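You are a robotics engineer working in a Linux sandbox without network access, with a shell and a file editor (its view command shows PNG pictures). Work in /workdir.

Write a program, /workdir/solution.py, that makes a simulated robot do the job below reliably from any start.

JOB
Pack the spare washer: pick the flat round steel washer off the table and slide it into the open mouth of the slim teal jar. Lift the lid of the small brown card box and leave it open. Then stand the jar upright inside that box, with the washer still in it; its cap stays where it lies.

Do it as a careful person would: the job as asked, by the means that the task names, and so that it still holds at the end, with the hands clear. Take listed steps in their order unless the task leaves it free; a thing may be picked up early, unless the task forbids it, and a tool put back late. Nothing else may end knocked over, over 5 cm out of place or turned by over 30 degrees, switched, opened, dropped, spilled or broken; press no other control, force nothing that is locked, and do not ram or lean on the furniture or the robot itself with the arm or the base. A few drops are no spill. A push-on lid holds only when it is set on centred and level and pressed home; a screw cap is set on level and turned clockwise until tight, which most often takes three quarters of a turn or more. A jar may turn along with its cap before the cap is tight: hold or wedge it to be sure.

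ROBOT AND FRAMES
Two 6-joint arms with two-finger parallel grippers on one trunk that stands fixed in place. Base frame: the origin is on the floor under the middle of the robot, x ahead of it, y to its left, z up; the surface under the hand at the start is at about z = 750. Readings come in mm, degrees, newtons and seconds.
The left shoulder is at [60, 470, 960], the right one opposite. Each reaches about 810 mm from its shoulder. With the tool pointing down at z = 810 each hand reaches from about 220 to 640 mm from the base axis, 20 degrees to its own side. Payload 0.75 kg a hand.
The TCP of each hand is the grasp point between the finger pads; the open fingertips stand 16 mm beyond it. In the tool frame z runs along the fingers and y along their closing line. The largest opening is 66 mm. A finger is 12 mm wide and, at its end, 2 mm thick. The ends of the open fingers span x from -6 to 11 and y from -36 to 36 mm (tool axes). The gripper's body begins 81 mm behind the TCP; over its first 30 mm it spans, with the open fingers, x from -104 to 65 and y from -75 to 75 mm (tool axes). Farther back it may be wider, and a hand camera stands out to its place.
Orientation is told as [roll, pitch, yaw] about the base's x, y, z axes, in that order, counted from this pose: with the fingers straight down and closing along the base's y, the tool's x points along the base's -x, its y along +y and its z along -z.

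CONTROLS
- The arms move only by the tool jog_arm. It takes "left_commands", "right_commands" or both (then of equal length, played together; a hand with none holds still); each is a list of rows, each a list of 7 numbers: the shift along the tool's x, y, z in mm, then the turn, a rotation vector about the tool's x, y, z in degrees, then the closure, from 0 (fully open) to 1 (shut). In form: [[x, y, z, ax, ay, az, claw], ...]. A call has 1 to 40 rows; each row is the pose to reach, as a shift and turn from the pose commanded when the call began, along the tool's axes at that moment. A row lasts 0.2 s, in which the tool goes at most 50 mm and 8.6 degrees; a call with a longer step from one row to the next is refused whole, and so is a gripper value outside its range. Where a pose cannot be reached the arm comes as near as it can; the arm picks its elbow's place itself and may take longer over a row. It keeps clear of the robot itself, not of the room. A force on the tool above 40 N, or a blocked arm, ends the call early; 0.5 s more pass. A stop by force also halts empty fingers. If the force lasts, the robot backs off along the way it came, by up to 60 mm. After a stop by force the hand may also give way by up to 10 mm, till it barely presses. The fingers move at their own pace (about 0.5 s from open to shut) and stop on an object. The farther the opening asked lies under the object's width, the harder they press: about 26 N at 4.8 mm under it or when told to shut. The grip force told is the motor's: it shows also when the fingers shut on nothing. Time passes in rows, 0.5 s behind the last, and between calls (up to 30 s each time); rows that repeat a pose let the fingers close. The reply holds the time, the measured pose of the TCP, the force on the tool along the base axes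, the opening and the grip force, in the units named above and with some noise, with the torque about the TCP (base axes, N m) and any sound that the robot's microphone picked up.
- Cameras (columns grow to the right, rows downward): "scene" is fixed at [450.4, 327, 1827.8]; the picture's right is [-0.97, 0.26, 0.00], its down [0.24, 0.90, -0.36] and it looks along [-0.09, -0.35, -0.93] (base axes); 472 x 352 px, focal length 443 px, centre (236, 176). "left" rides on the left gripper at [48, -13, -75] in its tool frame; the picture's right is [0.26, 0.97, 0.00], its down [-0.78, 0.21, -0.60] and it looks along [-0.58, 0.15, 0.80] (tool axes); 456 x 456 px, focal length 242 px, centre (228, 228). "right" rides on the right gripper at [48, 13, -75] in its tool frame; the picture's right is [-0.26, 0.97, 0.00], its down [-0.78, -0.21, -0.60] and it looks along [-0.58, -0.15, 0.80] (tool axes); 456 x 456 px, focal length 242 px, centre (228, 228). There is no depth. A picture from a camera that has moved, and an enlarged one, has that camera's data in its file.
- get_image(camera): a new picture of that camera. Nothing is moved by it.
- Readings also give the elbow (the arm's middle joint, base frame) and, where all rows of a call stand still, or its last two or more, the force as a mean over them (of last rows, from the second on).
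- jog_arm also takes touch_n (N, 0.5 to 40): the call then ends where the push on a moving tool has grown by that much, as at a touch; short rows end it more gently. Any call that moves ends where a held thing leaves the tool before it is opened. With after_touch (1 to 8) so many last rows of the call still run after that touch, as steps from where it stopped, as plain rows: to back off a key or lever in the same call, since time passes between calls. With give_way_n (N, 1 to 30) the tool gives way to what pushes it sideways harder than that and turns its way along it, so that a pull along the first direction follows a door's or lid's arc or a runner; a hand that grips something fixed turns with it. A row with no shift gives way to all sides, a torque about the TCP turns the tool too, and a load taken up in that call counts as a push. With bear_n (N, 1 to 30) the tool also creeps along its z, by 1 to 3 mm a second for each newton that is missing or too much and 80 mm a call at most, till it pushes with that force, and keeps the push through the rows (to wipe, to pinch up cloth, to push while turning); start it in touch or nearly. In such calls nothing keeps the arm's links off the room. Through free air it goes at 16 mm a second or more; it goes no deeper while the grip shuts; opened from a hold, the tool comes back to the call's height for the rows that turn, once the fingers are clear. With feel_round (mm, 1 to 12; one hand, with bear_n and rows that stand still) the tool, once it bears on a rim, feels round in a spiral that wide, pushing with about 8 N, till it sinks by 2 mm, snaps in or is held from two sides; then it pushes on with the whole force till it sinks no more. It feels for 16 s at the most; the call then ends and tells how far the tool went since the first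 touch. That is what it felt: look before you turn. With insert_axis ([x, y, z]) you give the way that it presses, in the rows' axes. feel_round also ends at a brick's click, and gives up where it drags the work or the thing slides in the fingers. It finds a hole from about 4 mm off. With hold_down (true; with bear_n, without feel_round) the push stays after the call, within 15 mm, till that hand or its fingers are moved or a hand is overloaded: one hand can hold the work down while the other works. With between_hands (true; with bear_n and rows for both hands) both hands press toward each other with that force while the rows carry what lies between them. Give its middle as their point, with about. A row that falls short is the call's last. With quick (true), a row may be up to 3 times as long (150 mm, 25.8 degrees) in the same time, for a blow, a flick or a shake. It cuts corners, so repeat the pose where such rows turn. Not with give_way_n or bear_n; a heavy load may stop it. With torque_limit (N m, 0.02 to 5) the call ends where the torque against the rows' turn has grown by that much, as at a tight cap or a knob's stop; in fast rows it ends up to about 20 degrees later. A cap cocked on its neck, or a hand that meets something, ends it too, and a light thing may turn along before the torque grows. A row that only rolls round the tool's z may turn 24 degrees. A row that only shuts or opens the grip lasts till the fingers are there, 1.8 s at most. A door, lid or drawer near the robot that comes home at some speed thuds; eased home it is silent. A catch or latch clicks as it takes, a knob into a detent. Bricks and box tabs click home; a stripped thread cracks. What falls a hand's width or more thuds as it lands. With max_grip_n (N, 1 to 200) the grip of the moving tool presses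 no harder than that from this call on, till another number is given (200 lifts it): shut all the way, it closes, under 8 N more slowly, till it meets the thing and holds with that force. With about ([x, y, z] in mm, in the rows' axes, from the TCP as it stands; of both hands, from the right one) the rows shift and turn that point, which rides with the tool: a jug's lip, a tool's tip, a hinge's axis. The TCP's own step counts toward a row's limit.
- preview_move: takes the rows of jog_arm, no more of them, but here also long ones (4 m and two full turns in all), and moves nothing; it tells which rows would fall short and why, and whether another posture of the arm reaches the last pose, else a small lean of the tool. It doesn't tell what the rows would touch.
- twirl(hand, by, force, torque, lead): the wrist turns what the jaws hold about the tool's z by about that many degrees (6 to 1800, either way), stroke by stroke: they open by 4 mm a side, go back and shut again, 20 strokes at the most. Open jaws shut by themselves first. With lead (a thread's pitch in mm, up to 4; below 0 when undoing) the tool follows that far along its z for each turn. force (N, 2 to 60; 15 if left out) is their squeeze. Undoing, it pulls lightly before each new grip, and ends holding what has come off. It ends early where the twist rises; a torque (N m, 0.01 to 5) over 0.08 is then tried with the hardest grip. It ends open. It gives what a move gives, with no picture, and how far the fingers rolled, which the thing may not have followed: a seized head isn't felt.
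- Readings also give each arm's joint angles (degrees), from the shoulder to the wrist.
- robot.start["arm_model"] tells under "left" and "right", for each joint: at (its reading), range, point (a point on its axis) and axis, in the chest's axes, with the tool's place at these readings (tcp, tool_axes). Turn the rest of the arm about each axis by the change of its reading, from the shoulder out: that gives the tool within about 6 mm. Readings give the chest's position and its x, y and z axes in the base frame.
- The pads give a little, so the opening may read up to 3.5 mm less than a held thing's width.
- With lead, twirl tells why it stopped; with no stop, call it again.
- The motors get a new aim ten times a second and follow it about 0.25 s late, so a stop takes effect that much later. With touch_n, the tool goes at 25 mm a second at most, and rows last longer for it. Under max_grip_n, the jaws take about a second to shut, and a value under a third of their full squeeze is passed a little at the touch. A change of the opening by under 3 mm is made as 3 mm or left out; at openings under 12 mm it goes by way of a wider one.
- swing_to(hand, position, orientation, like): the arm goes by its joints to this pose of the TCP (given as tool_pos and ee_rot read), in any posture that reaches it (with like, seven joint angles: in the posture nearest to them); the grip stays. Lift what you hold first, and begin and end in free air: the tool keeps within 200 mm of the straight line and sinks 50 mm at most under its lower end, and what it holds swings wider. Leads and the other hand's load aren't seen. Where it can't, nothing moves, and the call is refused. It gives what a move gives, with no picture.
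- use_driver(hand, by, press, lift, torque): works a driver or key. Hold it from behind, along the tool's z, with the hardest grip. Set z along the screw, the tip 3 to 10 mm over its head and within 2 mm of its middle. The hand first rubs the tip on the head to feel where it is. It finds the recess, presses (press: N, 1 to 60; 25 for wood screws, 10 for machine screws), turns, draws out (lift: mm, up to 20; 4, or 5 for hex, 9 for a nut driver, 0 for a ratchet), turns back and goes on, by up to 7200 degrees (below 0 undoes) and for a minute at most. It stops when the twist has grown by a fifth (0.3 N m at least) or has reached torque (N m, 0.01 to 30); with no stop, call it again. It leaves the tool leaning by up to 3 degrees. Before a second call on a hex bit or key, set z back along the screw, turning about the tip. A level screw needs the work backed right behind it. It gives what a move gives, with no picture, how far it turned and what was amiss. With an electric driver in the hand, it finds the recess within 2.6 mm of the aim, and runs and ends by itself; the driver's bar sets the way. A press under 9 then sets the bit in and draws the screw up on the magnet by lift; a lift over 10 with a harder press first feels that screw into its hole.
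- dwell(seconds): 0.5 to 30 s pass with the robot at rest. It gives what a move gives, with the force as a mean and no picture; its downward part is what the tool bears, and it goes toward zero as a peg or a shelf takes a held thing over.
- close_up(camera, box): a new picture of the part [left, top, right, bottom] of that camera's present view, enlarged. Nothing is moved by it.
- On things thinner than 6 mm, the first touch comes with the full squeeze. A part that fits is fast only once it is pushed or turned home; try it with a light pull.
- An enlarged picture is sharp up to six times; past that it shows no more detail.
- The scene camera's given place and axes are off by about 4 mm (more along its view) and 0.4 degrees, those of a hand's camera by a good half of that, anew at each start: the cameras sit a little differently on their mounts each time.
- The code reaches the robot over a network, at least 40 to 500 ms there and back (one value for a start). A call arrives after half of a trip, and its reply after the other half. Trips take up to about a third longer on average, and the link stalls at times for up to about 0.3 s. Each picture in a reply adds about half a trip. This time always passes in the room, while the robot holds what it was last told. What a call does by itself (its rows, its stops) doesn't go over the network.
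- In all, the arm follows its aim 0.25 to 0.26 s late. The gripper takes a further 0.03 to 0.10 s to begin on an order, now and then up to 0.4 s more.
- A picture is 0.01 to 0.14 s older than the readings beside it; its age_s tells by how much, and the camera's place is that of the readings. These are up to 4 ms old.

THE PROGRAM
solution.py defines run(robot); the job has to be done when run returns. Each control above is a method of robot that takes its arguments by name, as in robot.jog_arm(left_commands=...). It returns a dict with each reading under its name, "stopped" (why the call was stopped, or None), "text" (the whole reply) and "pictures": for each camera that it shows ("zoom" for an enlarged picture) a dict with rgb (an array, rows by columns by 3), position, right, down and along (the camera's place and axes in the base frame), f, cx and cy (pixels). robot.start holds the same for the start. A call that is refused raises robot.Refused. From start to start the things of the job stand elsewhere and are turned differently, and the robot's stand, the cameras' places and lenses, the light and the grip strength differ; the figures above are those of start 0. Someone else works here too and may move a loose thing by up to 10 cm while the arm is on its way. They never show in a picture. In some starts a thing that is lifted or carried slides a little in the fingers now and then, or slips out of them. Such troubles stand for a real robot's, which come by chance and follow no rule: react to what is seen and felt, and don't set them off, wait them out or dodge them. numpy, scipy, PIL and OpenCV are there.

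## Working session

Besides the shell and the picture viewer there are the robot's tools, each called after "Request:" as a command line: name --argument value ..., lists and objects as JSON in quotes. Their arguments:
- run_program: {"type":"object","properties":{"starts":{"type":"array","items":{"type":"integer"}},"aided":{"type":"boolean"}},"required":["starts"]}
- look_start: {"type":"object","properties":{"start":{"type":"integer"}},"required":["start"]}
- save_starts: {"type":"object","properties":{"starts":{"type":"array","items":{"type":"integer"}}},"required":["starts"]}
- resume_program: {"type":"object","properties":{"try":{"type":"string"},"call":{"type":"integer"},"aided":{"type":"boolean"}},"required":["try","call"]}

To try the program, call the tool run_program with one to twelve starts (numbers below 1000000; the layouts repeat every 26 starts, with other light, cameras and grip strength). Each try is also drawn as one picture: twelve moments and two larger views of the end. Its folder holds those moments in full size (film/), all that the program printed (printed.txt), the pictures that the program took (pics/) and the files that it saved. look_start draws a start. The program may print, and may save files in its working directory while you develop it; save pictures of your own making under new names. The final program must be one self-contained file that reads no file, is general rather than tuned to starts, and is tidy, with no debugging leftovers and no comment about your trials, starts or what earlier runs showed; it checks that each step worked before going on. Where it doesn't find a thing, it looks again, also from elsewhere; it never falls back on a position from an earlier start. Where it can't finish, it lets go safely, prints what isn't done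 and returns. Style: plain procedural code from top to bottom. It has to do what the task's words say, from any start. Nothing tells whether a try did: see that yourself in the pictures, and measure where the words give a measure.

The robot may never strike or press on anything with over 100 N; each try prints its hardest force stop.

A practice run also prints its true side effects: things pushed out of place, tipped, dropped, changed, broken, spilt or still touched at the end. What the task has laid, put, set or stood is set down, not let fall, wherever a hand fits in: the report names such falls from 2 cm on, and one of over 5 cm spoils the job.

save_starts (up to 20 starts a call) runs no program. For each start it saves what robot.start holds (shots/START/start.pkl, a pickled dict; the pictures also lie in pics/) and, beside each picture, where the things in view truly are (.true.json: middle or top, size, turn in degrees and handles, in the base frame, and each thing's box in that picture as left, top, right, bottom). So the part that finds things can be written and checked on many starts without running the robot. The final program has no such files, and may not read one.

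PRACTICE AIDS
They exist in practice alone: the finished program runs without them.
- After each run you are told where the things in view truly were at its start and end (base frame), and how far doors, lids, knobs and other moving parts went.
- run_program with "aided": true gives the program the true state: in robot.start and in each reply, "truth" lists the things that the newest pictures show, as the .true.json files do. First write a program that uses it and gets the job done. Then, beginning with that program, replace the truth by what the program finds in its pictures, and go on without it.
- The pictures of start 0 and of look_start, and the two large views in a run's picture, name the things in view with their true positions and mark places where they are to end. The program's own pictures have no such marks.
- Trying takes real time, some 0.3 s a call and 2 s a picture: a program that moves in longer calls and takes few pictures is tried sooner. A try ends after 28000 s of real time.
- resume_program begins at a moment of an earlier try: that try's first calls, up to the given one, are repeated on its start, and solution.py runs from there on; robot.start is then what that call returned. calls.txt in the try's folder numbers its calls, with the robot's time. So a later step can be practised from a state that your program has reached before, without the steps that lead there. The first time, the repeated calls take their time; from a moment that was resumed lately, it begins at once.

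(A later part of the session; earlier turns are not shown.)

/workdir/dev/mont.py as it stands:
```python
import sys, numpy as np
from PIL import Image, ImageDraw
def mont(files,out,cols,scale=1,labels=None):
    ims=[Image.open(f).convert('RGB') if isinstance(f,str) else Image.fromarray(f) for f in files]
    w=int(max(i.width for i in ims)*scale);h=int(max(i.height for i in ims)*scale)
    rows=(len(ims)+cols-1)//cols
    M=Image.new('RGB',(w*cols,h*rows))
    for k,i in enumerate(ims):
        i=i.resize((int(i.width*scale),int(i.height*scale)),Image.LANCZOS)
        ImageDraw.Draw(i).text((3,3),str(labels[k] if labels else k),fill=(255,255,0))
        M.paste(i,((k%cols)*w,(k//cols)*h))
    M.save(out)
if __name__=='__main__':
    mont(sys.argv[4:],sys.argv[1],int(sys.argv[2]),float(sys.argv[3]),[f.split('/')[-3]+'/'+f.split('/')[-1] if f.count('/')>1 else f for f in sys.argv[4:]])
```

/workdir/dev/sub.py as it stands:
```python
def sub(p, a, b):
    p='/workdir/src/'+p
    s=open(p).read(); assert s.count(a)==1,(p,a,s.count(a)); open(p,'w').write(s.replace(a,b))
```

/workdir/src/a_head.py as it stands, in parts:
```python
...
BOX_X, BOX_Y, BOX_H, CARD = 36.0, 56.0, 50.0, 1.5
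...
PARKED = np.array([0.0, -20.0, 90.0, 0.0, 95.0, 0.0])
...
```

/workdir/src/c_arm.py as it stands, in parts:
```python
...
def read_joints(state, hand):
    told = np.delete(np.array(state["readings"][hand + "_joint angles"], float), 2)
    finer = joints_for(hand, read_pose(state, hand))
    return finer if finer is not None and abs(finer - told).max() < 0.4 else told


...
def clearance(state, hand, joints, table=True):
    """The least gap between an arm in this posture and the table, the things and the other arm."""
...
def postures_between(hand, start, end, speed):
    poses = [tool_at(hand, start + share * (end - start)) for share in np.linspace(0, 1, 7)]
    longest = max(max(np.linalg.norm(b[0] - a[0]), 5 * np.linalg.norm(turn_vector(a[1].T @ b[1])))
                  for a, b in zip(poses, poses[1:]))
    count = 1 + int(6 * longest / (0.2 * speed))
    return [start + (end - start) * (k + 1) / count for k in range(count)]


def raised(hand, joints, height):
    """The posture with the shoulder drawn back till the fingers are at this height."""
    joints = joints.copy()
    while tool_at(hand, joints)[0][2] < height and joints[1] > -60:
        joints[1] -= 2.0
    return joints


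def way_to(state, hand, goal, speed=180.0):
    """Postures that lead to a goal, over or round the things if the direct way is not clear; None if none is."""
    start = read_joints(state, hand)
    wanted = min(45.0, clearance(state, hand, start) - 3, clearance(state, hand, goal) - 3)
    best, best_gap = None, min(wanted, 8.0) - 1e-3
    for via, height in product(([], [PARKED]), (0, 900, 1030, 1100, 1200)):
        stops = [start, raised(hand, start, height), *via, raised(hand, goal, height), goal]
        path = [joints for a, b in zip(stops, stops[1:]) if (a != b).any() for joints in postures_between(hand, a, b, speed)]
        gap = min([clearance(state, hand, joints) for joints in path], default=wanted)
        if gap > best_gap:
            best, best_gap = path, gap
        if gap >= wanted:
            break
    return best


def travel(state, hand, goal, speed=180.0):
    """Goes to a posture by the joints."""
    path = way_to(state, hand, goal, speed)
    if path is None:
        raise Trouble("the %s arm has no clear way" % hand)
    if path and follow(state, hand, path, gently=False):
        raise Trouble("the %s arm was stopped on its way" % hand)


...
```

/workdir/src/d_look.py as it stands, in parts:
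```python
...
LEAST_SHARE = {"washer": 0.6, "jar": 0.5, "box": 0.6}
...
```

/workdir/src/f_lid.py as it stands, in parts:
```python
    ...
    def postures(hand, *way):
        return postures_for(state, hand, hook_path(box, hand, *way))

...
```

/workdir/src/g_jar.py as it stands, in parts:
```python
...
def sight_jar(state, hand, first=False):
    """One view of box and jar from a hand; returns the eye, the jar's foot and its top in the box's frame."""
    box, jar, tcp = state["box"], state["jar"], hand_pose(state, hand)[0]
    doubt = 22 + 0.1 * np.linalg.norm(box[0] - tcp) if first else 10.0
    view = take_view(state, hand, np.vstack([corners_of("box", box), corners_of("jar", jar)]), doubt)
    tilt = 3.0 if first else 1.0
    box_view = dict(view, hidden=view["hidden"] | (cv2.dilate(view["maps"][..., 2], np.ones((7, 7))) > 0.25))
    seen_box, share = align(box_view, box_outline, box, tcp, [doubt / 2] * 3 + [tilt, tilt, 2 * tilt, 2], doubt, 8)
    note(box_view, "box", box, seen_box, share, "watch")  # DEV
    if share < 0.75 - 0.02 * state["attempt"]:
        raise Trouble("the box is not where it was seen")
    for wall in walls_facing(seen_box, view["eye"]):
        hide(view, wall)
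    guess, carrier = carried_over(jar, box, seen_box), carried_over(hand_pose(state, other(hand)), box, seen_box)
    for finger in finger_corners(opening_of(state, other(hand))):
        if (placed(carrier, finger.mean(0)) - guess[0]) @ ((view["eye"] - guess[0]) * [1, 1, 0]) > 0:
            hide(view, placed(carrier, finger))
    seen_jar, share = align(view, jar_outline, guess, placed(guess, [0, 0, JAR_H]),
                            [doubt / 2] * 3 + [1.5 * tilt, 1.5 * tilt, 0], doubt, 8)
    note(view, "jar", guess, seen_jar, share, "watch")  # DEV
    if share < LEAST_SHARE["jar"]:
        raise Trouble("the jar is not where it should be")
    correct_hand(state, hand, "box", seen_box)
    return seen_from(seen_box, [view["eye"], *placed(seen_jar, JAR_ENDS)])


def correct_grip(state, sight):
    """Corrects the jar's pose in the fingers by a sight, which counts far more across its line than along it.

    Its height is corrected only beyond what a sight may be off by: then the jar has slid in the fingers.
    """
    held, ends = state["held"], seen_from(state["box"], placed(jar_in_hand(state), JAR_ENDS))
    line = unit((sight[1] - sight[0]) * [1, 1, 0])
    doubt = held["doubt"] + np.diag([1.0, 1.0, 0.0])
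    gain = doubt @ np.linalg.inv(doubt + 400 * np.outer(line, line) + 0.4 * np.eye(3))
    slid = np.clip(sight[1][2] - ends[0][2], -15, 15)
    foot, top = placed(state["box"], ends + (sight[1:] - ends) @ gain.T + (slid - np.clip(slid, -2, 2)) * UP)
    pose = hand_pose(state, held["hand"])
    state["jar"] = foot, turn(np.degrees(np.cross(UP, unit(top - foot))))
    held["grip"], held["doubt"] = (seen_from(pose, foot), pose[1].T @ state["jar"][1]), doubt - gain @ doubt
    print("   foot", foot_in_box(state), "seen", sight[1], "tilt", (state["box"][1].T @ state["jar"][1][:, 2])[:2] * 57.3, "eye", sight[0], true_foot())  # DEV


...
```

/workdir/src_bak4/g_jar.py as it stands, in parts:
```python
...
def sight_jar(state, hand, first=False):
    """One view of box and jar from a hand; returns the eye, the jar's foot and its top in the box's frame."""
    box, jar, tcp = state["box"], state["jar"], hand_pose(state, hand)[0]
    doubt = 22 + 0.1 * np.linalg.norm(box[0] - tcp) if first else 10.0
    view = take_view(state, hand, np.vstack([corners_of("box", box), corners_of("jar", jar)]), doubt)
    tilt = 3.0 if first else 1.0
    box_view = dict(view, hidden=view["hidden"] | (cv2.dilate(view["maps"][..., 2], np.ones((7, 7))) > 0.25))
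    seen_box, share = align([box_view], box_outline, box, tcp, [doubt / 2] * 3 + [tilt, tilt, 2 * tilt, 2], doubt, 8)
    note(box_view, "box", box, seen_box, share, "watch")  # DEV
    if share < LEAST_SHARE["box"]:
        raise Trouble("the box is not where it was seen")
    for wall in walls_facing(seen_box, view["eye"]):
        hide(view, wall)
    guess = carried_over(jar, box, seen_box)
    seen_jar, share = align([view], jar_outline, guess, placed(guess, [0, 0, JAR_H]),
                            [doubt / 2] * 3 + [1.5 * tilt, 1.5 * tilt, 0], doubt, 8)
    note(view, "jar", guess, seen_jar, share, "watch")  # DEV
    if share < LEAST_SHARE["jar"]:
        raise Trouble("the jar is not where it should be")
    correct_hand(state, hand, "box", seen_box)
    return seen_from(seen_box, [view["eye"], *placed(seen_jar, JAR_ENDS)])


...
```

View /workdir/runs/031_start78/film.png

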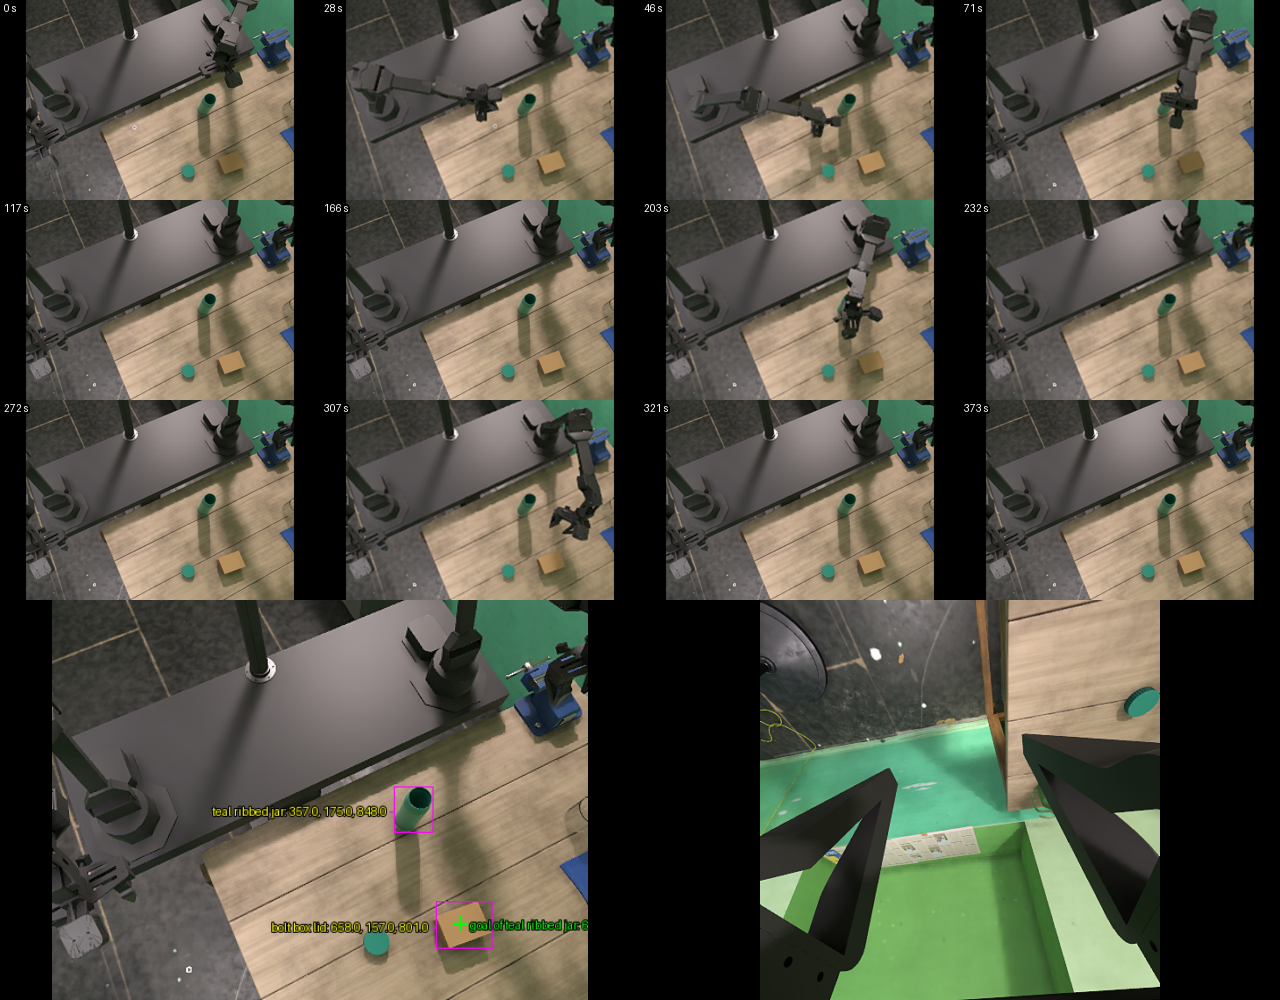

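```bash
cd /workdir; grep -v "settle\|error\|  down" runs/031_start74/dev.txt | cut -c1-230 | sed -n '28,100p'
```

```text
chosen ['left', 0, 24, 0, 20, -1] 1.5
15 c51 fix left box 0.87 [-1.2 -2.5  6.6] [-0.2  1.7 -0.5] -0.0
16 c54 fix left box 0.98 [ 1.8  1.  -0.6] [-0.6 -0.4  0.2] 0.0
17 c57 fix left box 0.99 [ 0.9  0.5 -0.4] [-0.1  0.  -0. ] 0.0
18 c64 search scene box 0.88 [  3.2 -15.3  -1. ] [ -0.    0.  -19.5] 117.1
19 c66 inspect box 0.97 [-4.3  1.  -4.5] [ 0.2 -1.   0.6] 119.0
lid 119.0 ((array([425. ,  25.9, 750. ]), array([[-1.,  0.,  0.],
       [-0., -1., -0.],
       [-0.,  0.,  1.]]), 120.3), 800.0, 0)
20 c70 search scene jar 0.99 [ 4.7  4.1 -0.1] [ 0.1 -0.2 -0. ]
caps [array([590., -56.])]
21 c73 search scene box 0.86 [  0.3 -17.1   0.3] [ 0.1 -0.   0.4] 119.5
chosen ['left', 35] 1.5
22 c75 fix left jar 0.91 [-0.8 -1.7  6.9] [-0.2  1.3  0. ]
23 c78 fix left jar 0.88 [ 2.2 -0.4  0.8] [-0.1 -0.1  0. ]
24 c84 fix left jar 0.85 [ 1.4 -0.2  0.5] [-0.1  0.   0. ]
shut on jar 55.0
25 c88 watch box 0.93 [-11.7   0.6  -0.6] [-1.3  1.6  2.2] 118.4
26 c88 watch jar 0.96 [ 7.   6.  -9.4] [ 0.3 -2.1  0. ]
   foot [116.1  57.   18.3] seen [115.7  56.2  16.3] tilt [2.  0.2] eye [239.  276.3 312.7] true centre [120.9  62.4 123. ] foot [120.9  61.4  30. ] z [775.0, 971.0] tilt 1 lid 120.3
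27 c91 watch box 0.75 [ 1.2  2.4 -1.5] [-0.1 -0.7  0.3] 118.0
Trouble: the box is not where it was seen
28 c109 search scene jar 0.95 [ 9.4  1.1 -0.1] [ 0.1 -0.2 -0. ]
caps [array([590., -56.])]
29 c112 search scene box 0.84 [  0.4 -13.2   0.3] [ 0.1 -0.   0. ] 119.4
chosen ['left', 35] 1.5
30 c114 fix left jar 0.91 [-3.4  0.9 -0.5] [ 0.1  0.1 -0. ]
31 c118 fix left jar 0.88 [ 1.9 -1.4  0.2] [-0.1 -0.1  0. ]
32 c122 fix left jar 0.88 [1.6 0.8 0.1] [ 0.2 -0.   0. ]
shut on jar 55.0
33 c126 watch box 0.94 [-1.5 -0.5 11.6] [ 1.  -2.1 -2. ] 118.0
34 c126 watch jar 0.87 [ 8.3 -0.6 -3.9] [ 0.1 -0.8 -0. ]
   foot [116.   59.1  19.6] seen [115.2  59.3  17.6] tilt [0.5 0.8] eye [347.2   6.9 329. ] true centre [120.9  60.4 119. ] foot [120.8  59.4  26. ] z [771.0, 967.0] tilt 1 lid 120.3
35 c130 watch box 0.98 [ 1.8  0.6 -1.3] [-0.2 -0.   0.4] 117.3
36 c130 watch jar 0.91 [-0.  -0.2  1.7] [ 0.5  0.3 -0. ]
   foot [ 1.2  0.3 67.7] seen [ 2.   0.3 69.4] tilt [-1.6  0. ] eye [349.    6.2 330.1] true centre [  5.   -0.1 168. ] foot [ 5.   0.8 74. ] z [820.0, 1016.0] tilt 0 lid 120.3
Trouble: the right arm has no clear way
37 c148 search scene jar 1.0 [ 9.5 -9.1 -0.1] [ 0.  -0.2 -0. ]
caps [array([590., -56.])]
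38 c151 search scene box 0.8 [  0.4 -13.2   0.2] [ 0.1 -0.  -0. ] 119.4
chosen ['left', 35] 1.5
39 c153 fix left jar 0.95 [-3.2 -0.2 -0.4] [-0.2  0.2 -0. ]
40 c156 fix left jar 0.89 [0.9 0.1 0.1] [ 0.1 -0.   0. ]
41 c158 fix left jar 0.81 [1.8 0.3 0.7] [ 0.  -0.1  0. ]
shut on jar 54.2
42 c162 watch box 0.94 [-6.7 -4.7 -8.2] [-1.   2.6  1.4] 117.7
43 c162 watch jar 0.93 [  8.8   4.3 -10.5] [ 0.6 -3.1  0. ]
   foot [113.2  56.5  14.6] seen [112.8  55.8  12.6] tilt [2.9 0.5] eye [244.5 271.9 318.4] true centre [119.9  61.4 121. ] foot [118.9  60.5  28. ] z [773.0, 969.0] tilt 1 lid 120.3
44 c165 watch box 0.73 [ 2.4  3.7 -2.2] [-0.3 -0.8  0.8] 118.2
45 c165 watch jar 0.96 [-1.3 -1.   7.1] [ 0.   0.7 -0. ]
   foot [-0.1  3.1 73.4] seen [ 1.5  4.9 75.4] tilt [1.4 1.2] eye [246.7 273.6 322.1] true centre [  0.2   7.  175. ] foot [ 3.2  7.9 82. ] z [826.0, 1024.0] tilt 2 lid 120.3
46 c167 watch box 0.97 [-10.1   4.2  -7.3] [ 1.1 -0.2  0.5] 117.8
47 c167 watch jar 0.98 [-5.3  0.9  0.5] [-1.5  2.3  0. ]
   foot [ 5.1  8.4 73. ] seen [ 5.1  2.  73.9] tilt [-0.9 -1.2] eye [  8.9 232.5 251.5] true centre [  0.2   7.  175. ] foot [ 3.2  7.9 81. ] z [826.0, 1024.0] tilt 2 lid 120.3
48 c169 watch box 0.96 [ 0.   0.4 -0.9] [ 0.  -0.1  0.1] 117.8
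49 c169 watch jar 0.96 [-0.2  6.2  1.1] [ 1.1  0.1 -0. ]
   foot [ 2.4  7.6 61.3] seen [ 2.3  1.4 62.4] tilt [-0.2 -0.2] eye [  8.6 232.5 251.7] true centre [ -1.8   7.1 163. ] foot [ 1.2  7.  70. ] z [814.0, 1012.0] tilt 2 lid 120.3
50 c171 watch box 0.96 [-0.1  0.1 -0.1] [ 0.1 -0.1  0.1] 117.9
51 c171 watch jar 0.92 [ 0.1  5.5 -3. ] [1.2 0.3 0. ]
   foot [-1.9  2.3 54.8] seen [-2.2 -3.1 52.8] tilt [-0.2  0.2] eye [  8.5 232.3 252. ] true centre [ -4.9   4.1 154. ] foot [-2.9  3.1 60. ] z [805.0, 1002.0] tilt 2 lid 120.3
   nudge 1.9371508271012599 0.6598856837531207
52 c174 watch box 0.97 [-0.  0. -0.] [-0.  -0.1 -0. ] 118.2
53 c174 watch jar 0.86 [-0.3  5.2 -2.2] [1.  0.4 0. ]
   foot [ 2.2  0.9 41.7] seen [ 2.2 -4.3 39.7] tilt [-0.4  0.4] eye [  7.8 232.4 252. ] true centre [ -0.9   3.  141. ] foot [ 1.1  2.  47. ] z [793.0, 989.0] tilt 1 lid 120.3
54 c181 watch box 0.96 [ 0.1 -0.  -0. ] [ 0.  -0.1  0.1] 118.4
55 c181 watch jar 0.77 [0.3 0.6 1.2] [-0.2  0.1 -0. ]
   bedded [ 2.4  6.3 19.4] [14.7, -16.8, 2.2] true centre [  0.2   7.  119. ] foot [ 0.3  9.  26. ] z [771.0, 967.0] tilt 1 lid 120.8
56 c189 watch box 0.94 [ 0.  -0.   0.2] [ 0.1  0.  -0. ] 118.8
57 c189 watch jar 0.81 [ 2.  -0.6  1.5] [ 0.4 -0.7  0. ]
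end [ 0.4  6.9 20.9] [  3.3   5.2 215.9] 118.8 true centre [  0.3   9.  120. ] foot [ 0.3  9.  26. ] z [772.0, 967.0] tilt 0 lid 120.9
The job is done.
```

```bash
cd /workdir; grep -v "settle\|error\|  down\|watch" runs/031_start65/dev.txt | cut -c1-230 | sed -n '32,100p'; echo;  grep -v "settle\|error\|  down\|watch" runs/031_start82/dev.txt | cut -c1-230 | sed -n '36,56p'; for s in 55 67 73 75 76 77 79 80; do grep -c "  down" runs/031_start$s/dev.txt; done
```

```text
18 c60 search scene box 0.86 [18.8 10.8  0.4] [ 0.   0.3 -0.2] 117.7
19 c62 inspect box 1.0 [  0.1 -13.2   7. ] [-1.6 -1.3 -0.7] 118.1
lid 118.1 ((array([605.9, 174.7, 750. ]), array([[-0.4, -0.9,  0. ],
       [ 0.9, -0.4,  0. ],
       [ 0. ,  0. ,  1. ]]), 118.0), 800.0, 0)
20 c66 search scene jar 0.89 [3.7 4.3 0.3] [ 0.5 -0.1  0.2]
caps [array([742., -88.])]
21 c69 search scene box 0.91 [18.9 10.6  0.2] [-0.1  0.2  0.1] 117.8
chosen ['left', 35] 1.5
22 c71 fix left jar 0.91 [ -7.2 -11.   -0.5] [-0.5  0.9 -0. ]
23 c73 fix left jar 0.95 [0.9 1.7 0.9] [ 0.2 -0.   0. ]
24 c75 fix left jar 0.89 [0.7 0.9 0.5] [ 0.  -0.1  0. ]
shut on jar 55.0
   foot [ 49.8 124.4  23.3] seen [ 49.7 124.5  25.2] tilt [-1.1 -0. ] eye [-206.   175.   169.6] true centre [ 46.7 122.7 121. ] foot [ 48.1 123.2  28. ] z [773.0, 969.0] tilt 1 lid 118.0
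   foot [ 5.1 -1.2 66.3] seen [ 5.1 -1.2 68. ] tilt [-1.   0.1] eye [-206.5  174.2  169.4] true centre [  3.6  -1.7 164. ] foot [ 3.1 -0.3 70. ] z [816.0, 1012.0] tilt 1 lid 118.0
   foot [ 4.5 -0.9 66.3] seen [ 4.4 -3.5 65.7] tilt [ 0.9 -0.9] eye [ 10.1 363.3 319.6] true centre [  3.6  -1.7 164. ] foot [ 3.1 -0.3 70. ] z [816.0, 1012.0] tilt 1 lid 118.0
   foot [ 0.  -0.4 60.8] seen [-0.  -2.6 59.5] tilt [ 0. -0.] eye [  9.5 363.4 318.6] true centre [ -2.2  -0.1 157. ] foot [-0.9  0.4 64. ] z [809.0, 1006.0] tilt 1 lid 118.0
   foot [-2.6 -1.4 54.9] seen [-2.8 -3.9 54.5] tilt [0.2 0.1] eye [  8.7 363.3 318.4] true centre [ -4.5  -0.1 153. ] foot [-2.7 -1.  59. ] z [804.0, 1001.0] tilt 1 lid 118.0
   nudge 2.5745074540944692 -3.0296706750674445
   nudge -3.0296706750674445 1.646304308231025
   nudge 1.646304308231025 0.5614702931485563
   foot [-1.6  1.1 47.7] seen [-1.5 -1.3 46.2] tilt [0.4 0. ] eye [  8.1 363.  319. ] true centre [ -3.2   2.6 145. ] foot [-1.4  1.7 51. ] z [797.0, 993.0] tilt 1 lid 118.0
! caught [-1.6  1.1 47.7] true centre [ -3.2   2.6 145. ] foot [-1.4  1.7 51. ] z [797.0, 993.0] tilt 1 lid 118.0
   foot [ 1.3  1.4 66.2] seen [ 1.3 -1.5 66.1] tilt [-0.4 -0.1] eye [  8.5 362.8 319. ] true centre [ -2.3   2.2 164. ] foot [ 0.8  1.8 71. ] z [816.0, 1013.0] tilt 1 lid 118.0
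   foot [ 1.4  2.1 66.5] seen [ 2.5  1.3 67.8] tilt [-0.5 -0.4] eye [-205.9  169.5  182.4] true centre [ -2.3   2.2 164. ] foot [ 0.8  1.8 71. ] z [816.0, 1013.0] tilt 1 lid 118.0
   foot [ 1.   2.3 67.9] seen [ 1.1  2.2 69. ] tilt [ 0.2 -0.2] eye [-206.5  169.1  181.7] true centre [ -1.    2.7 165. ] foot [ 0.8  1.8 72. ] z [817.0, 1014.0] tilt 1 lid 118.0
   foot [ 1.9  2.4 68.2] seen [ 1.9 -1.1 67.7] tilt [ 0.2 -0.2] eye [ 12.3 362.3 323.6] true centre [ -1.    2.7 166. ] foot [ 1.3  2.7 72. ] z [818.0, 1014.0] tilt 1 lid 118.0
   foot [-0.9  0.2 58.5] seen [-1.  -2.5 56.8] tilt [0.  0.3] eye [ 10.8 362.3 321.8] true centre [ -3.2   2.6 155. ] foot [-1.8  0.8 62. ] z [807.0, 1003.0] tilt 1 lid 118.0
   foot [-0.2  1.9 52.9] seen [-0.4 -1.6 52.4] tilt [-0.  -0.2] eye [ 11.4 362.6 321.3] true centre [ -2.3   2.2 151. ] foot [-0.5  1.3 57. ] z [802.0, 999.0] tilt 1 lid 118.0
   foot [ 0.   0.8 41. ] seen [-0.3 -3.1 39.7] tilt [-0.1  0.1] eye [ 10.5 362.5 321.6] true centre [ -2.3   2.2 139. ] foot [-0.5  1.3 45. ] z [790.0, 987.0] tilt 1 lid 118.0
   bedded [-3.2 -2.8 21. ] [-6.2, 4.5, 2.9] true centre [ -3.1   0.3 119. ] foot [-0.5  1.3 26. ] z [770.0, 968.0] tilt 2 lid 118.4
end [-0.3 -3.2 21.5] [ -3.3  -3.9 216.5] 117.5 true centre [ -3.1   0.3 120. ] foot [ 0.  0. 27.] z [771.0, 969.0] tilt 2 lid 118.5
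The job is done.

       [ 0. ,  0. ,  1. ]]), 123.4), 800.0, 0)
20 c67 search scene jar 0.84 [ 6.  -0.   0.1] [-0.1 -0.1 -0. ]
caps [array([698., -56.])]
21 c70 search scene box 0.98 [18.1  4.7  0.3] [ 0.  0. -0.] 122.9
chosen ['left', 35] 1.5
22 c72 fix left jar 0.84 [ 2.7 -1.5  0.3] [-0.7 -0.9 -0. ]
23 c74 fix left jar 0.83 [-2.1 -2.3  1.6] [-0.2  0.  -0. ]
24 c76 fix left jar 0.84 [ 0.1 -0.4 -0. ] [ 0. -0. -0.]
25 c80 fix left jar 0.8 [-1.9 -0.9  0.1] [ 0.   0.1 -0. ]
26 c84 fix left jar 0.82 [-0.  -0.2 -0.2] [-0. -0. -0.]
shut on jar 54.3
! stopped: stopped in row 16 (left hand): the held thing left the tool; the commanded pose is now the
Trouble: the jar slipped out of the fingers
27 c91 search scene jar 0.85 [8.1 4.8 0.3] [-0.1 -0.   0. ]
caps [array([698., -56.])]
28 c94 search scene box 0.99 [18.2  8.5  0.2] [-0.  -0.  -0.2] 123.0
chosen ['left', 35] 1.5
29 c96 fix left jar 0.88 [4.9 3.4 0.1] [ 0.2 -0.   0. ]
30 c98 fix left jar 0.88 [-2.7 -1.7 -0.3] [ 0.1  0.  -0. ]
31 c100 fix left jar 0.89 [-0.2  0.3  0. ] [0. 0. 0.]
32 c102 fix left jar 0.86 [-1.7 -1.3  0.2] [-0.1 -0.  -0. ]
8
7
5
7
8
6
5
6
```

```bash
cd /workdir; python3 dev/mont.py dev/m1.png 3 1.0 runs/031_start74/fit_{18,25,27,33,44,46}.jpg; grep "settle" runs/031_start82/dev.txt | tail -32 | cut -c1-120
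```

```text
      settle right [ -4.3  -0.5 -59.6] -> [-1.9 -0.1  0.1] [-0.1  0.2 -0.1]
      settle right [ -1.4   2.2 -37.7] -> [ 0.3 -0.6  0.4] [-0.2  0.1 -0. ]
      settle right [  1.    0.9 -34.1] -> [-1.3 -1.1 -1.4] [0.1 0.2 0. ]
      settle right [-1.3 -1.1 -1.4] -> [-0.2  0.7  2. ] [ 0.5 -0.   0. ]
      settle right [0.2 2.5 0. ] -> [-1.2 -2.2  0.6] [-0.5  0.4  0. ]
      settle right [-1.2 -2.2  0.6] -> [ 0.8 -0.7  0.4] [-0.2 -0.2  0. ]
      settle left [ 59.2   5.7 -57.8] -> [2.  0.5 3. ] [-0.  -0.3  0.4]
      settle left [ 19.1  13.2 -23.4] -> [-0.9  0.4  0.3] [ 0.4 -0.  -0.3]
      settle left [-7.5  9.9 -0. ] -> [-1.6  1.5 -2.7] [ 0.3  0.3 -0.1]
      settle left [-1.6  1.5 -2.7] -> [ 0.9 -0.1 -1.6] [ 0.1 -0.2 -0.4]
      settle left [ 11.4 -27.7 -50.7] -> [-0.8 -0.3  1.1] [-0.3 -0.3 -0.1]
      settle left [-2.8 -1.8  2.6] -> [-0.5  0.4  2.9] [-0.4 -0.2 -0.2]
      settle left [ 11.6 -22.8 -39. ] -> [ 1.6 -0.4 -0.2] [-0.  -0.   0.2]
      settle left [ 1.6 -0.4 -0.2] -> [-1.5  0.7 -1.2] [0.5 0.3 0.2]
      settle left [-1.5  0.7 -1.2] -> [-0.2 -0.4  0.9] [-0.  -0.   0.5]
      settle left [-1.8 -1.4  0.9] -> [ 1.4 -0.8  1.8] [-0.1 -0.3  0.4]
      settle left [ 1.4 -0.8  1.8] -> [0.3 1.4 0. ] [0.7 0.  0.4]
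      settle left [0.3 1.4 0. ] -> [-0.2  0.2 -0. ] [ 0.1 -0.4  0.4]
      settle left [ 23.7 -26.  -46.9] -> [ 0.6 -0.6 -0.3] [-0.  -0.1 -0. ]
      settle left [-2.  -2.5 -0.6] -> [ 0.7  0.3 -0.1] [0.3 0.  0.4]
      settle left [ 14.1 -21.5 -41.9] -> [ 0.7  0.7 -0.2] [ 0.2 -0.1 -0. ]
```

View /workdir/dev/m1.png

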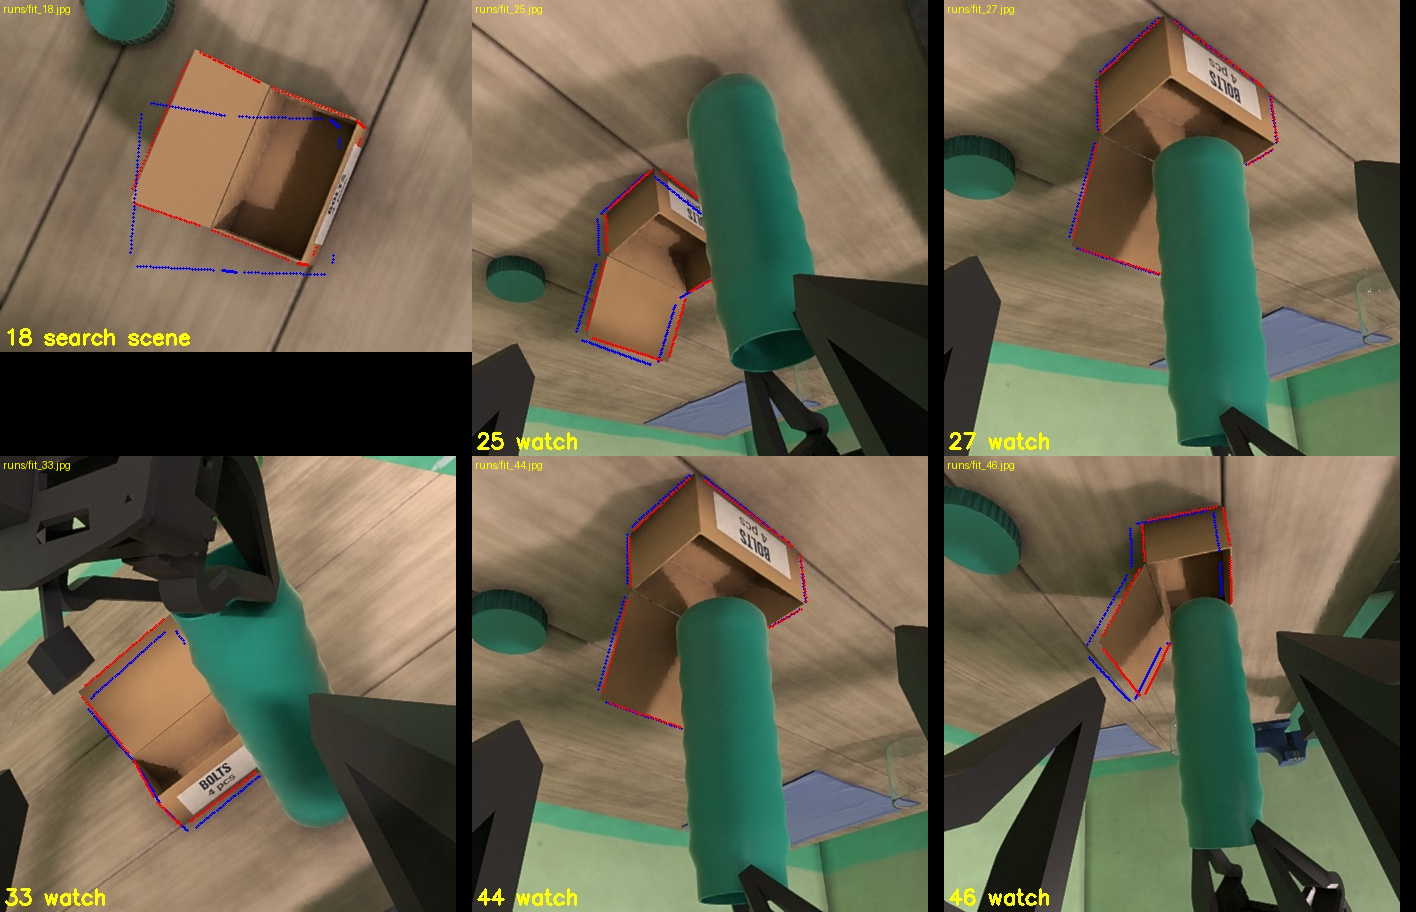

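```bash
cd /workdir/dev; python3 - <<'EOF'
from sub import sub
sub('g_jar.py','''    if share < 0.75 - 0.02 * state["attempt"]:
''','''    if share < LEAST_SHARE["box"]:
''')
sub('g_jar.py','''    slid = np.clip(sight[1][2] - ends[0][2], -15, 15)
''','''    slid = np.clip(sight[1][2] - ends[0][2], -15, 15) * (np.hypot(*ends[0][:2]) < BOX_Y)
''')
sub('g_jar.py','Its height is corrected only beyond what a sight may be off by: then the jar has slid in the fingers.','Over the box its height is corrected too, beyond what a sight may be off by: then the jar has slid.')
s=open('/workdir/src/c_arm.py').read()
a=s.index('def way_to'); b=s.index('def travel')
s=s[:a]+'''def way_between(state, hand, start, goal, speed, wanted):
    """The lowest way between two postures that keeps a wanted gap, else the clearest; returns its gap and its postures."""
    best = -np.inf, []
    for height in (0, 900, 1030, 1100, 1200):
        stops = [start, raised(hand, start, height), raised(hand, goal, height), goal]
        path = [joints for a, b in zip(stops, stops[1:]) if (a != b).any() for joints in postures_between(hand, a, b, speed)]
        gap = min([clearance(state, hand, joints) for joints in path], default=wanted)
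        best = (gap, path) if gap > best[0] else best
        if gap >= wanted:
            break
    return best


def way_to(state, hand, goal, speed=180.0):
    """Postures that lead to a goal, over or round the things if the direct way is not clear; None if none is."""
    start = read_joints(state, hand)
    wanted = min(45.0, clearance(state, hand, start) - 3, clearance(state, hand, goal) - 3)
    gap, path = way_between(state, hand, start, goal, speed, wanted)
    if gap < wanted:
        gaps, paths = zip(*(way_between(state, hand, a, b, speed, wanted) for a, b in ((start, PARKED), (PARKED, goal))))
        if min(gaps) > gap + 10 * (gap > 20):
            gap, path = min(gaps), paths[0] + paths[1]
    return path if gap >= min(wanted, 8.0) else None


'''+s[b:]
open('/workdir/src/c_arm.py','w').write(s)
EOF
cat dry.py
```

```text
"""Kinematic dry run: perfect arms, vision replaced by truth; checks the planning over layouts."""
from core import *
import core, json, time, io, contextlib
G=core.__dict__
G['true_foot']=lambda:''
def load(n):
    start=pickle.load(open(f'/workdir/shots/{n}/start.pkl','rb'))
    T={}
    for f in glob.glob(f'/workdir/shots/{n}/pics/*.true.json'):
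        for t in json.load(open(f))['things']: T[t['name']]=t
    return start,T
class Fake:
    class Refused(Exception): pass
    def __init__(s,start,world): s.start=start; s.world=world; s.r={k:v for k,v in start.items() if k!='pictures'}; s.rows=0; s.min=(999,None)
def run_rows(state,hand,aims,**o):
    rb=state['robot']; arm=state[hand]; arm['aim']=aims[-1]; rb.rows+=len(aims)
    j=aims[-1]
    for _ in range(3): j=aims[-1]-motor_lead(hand,j,arm['directions'])
    if all((a==aims[0]).all() for a in aims) and len(aims)==5: j=read_joints(state,hand)
    def put(j):
        p,R=tool_at(hand,j)
        rb.r[hand+'_tool_pos']=p; rb.r[hand+'_ee_rot']=Rotation.from_matrix(R@TOOL_DOWN).as_euler('xyz',degrees=True); rb.r[hand+'_joint angles']=np.insert(j,2,0)
    old=read_joints(state,hand); state['readings']=rb.r; put(j)
    if state['held'] and state['held']['hand']==hand:
        f=foot_in_box(state)
        if f[2]<(21 if abs(f[:2]).max()<30 else -1): put(old)
    z=tool_at(hand,j)[0][2]
    rb.r[hand+'_opening']=(1-arm['claw'])*66 if arm['claw']<1 else (rb.r[hand+'_opening'] if rb.r[hand+'_opening'] in(24,55) else 24 if z<800 else 55)
    if state['held']:
        a,b=(arm_balls(h,hand_pose(state,h),joints=read_joints(state,h)) for h in SIDE)
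        rb.min=min(rb.min,(gap_to_balls(a,b),'arms'))
def find(state,thing): 
    if thing!='box' or state['box'] is None: state[thing]=state['robot'].world[thing]
    return True
def sight_jar(state,hand,first=False):
    s=seen_from(state['box'],[camera_now(state,hand)['eye'],*placed(state['jar'],[[0,0,0],[0,0,195]])])
    state['robot'].world.setdefault('eyes',[]).append((round(heading(s[0])),round(np.linalg.norm(s[0]))))
    return s
def washer_in_jar(state):
    mouth = state["jar"][0] + JAR_H * UP
    go_to_look(state, ["right", "left"], [(0, mouth + 145 * UP)], mouth, sights=(2.0, 0.0, -0.5)); return True
def inspect_box(state,hands): view_box(state,hands)
def find_jar_and_cap(state):
    find(state,'jar'); v=make_view(state['robot'].start['pictures']['scene']); hide(v,corners_of('jar',state['robot'].world.get('jar0',state['jar']))); state['caps']=cap_places(v)
G.update(find_jar_and_cap=find_jar_and_cap,run_rows=run_rows,find=find,find_from_above=find,fix_on=lambda *a,**k:None,calibrate_camera=lambda *a:None,sight_jar=sight_jar,washer_in_jar=washer_in_jar,inspect_box=inspect_box,true_box=lambda:'')
def dry(n,move=None,seed=0):
    start,T=load(n)
    w={'washer':on_table(T['washer']['centre']),'jar':on_table(T['teal ribbed jar']['centre']),'box':box_truth(T)}
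    w['jar0']=w['jar']
    rng=np.random.default_rng(seed*100+n)
    if move:
        while True:
            d=rot_z(rng.uniform(0,360))@[rng.uniform(50,100),0,0]
            if all(np.linalg.norm(w[move][0]+d-w[k][0])>(130 if 'box' in (k,move) else 80) for k in w if k!=move): break
        w[move]=(w[move][0]+d,*w[move][1:])
    rb=Fake(start,w); out=io.StringIO(); t=time.time()
    with contextlib.redirect_stdout(out): run(rb)
    L=[l for l in out.getvalue().split('\n') if l.startswith(('chosen','Trouble','Not done'))]
    import re
    L=[l.replace('chosen ','').replace("'",'').replace(',','') for l in L]
    e=w.get('eyes',[0,0,0])
    print(n,move or '',w[move][0][:2] if move else '',' | '.join(dict.fromkeys(L)),e[0],e[2:3],'gap %.0f'%rb.min[0],'%ds'%(rb.rows*.2),'cpu %.0f'%(time.time()-t),flush=True)
if __name__=='__main__':
    for n in eval(sys.argv[1]): dry(n,*sys.argv[2:3],*map(int,sys.argv[3:]))
```

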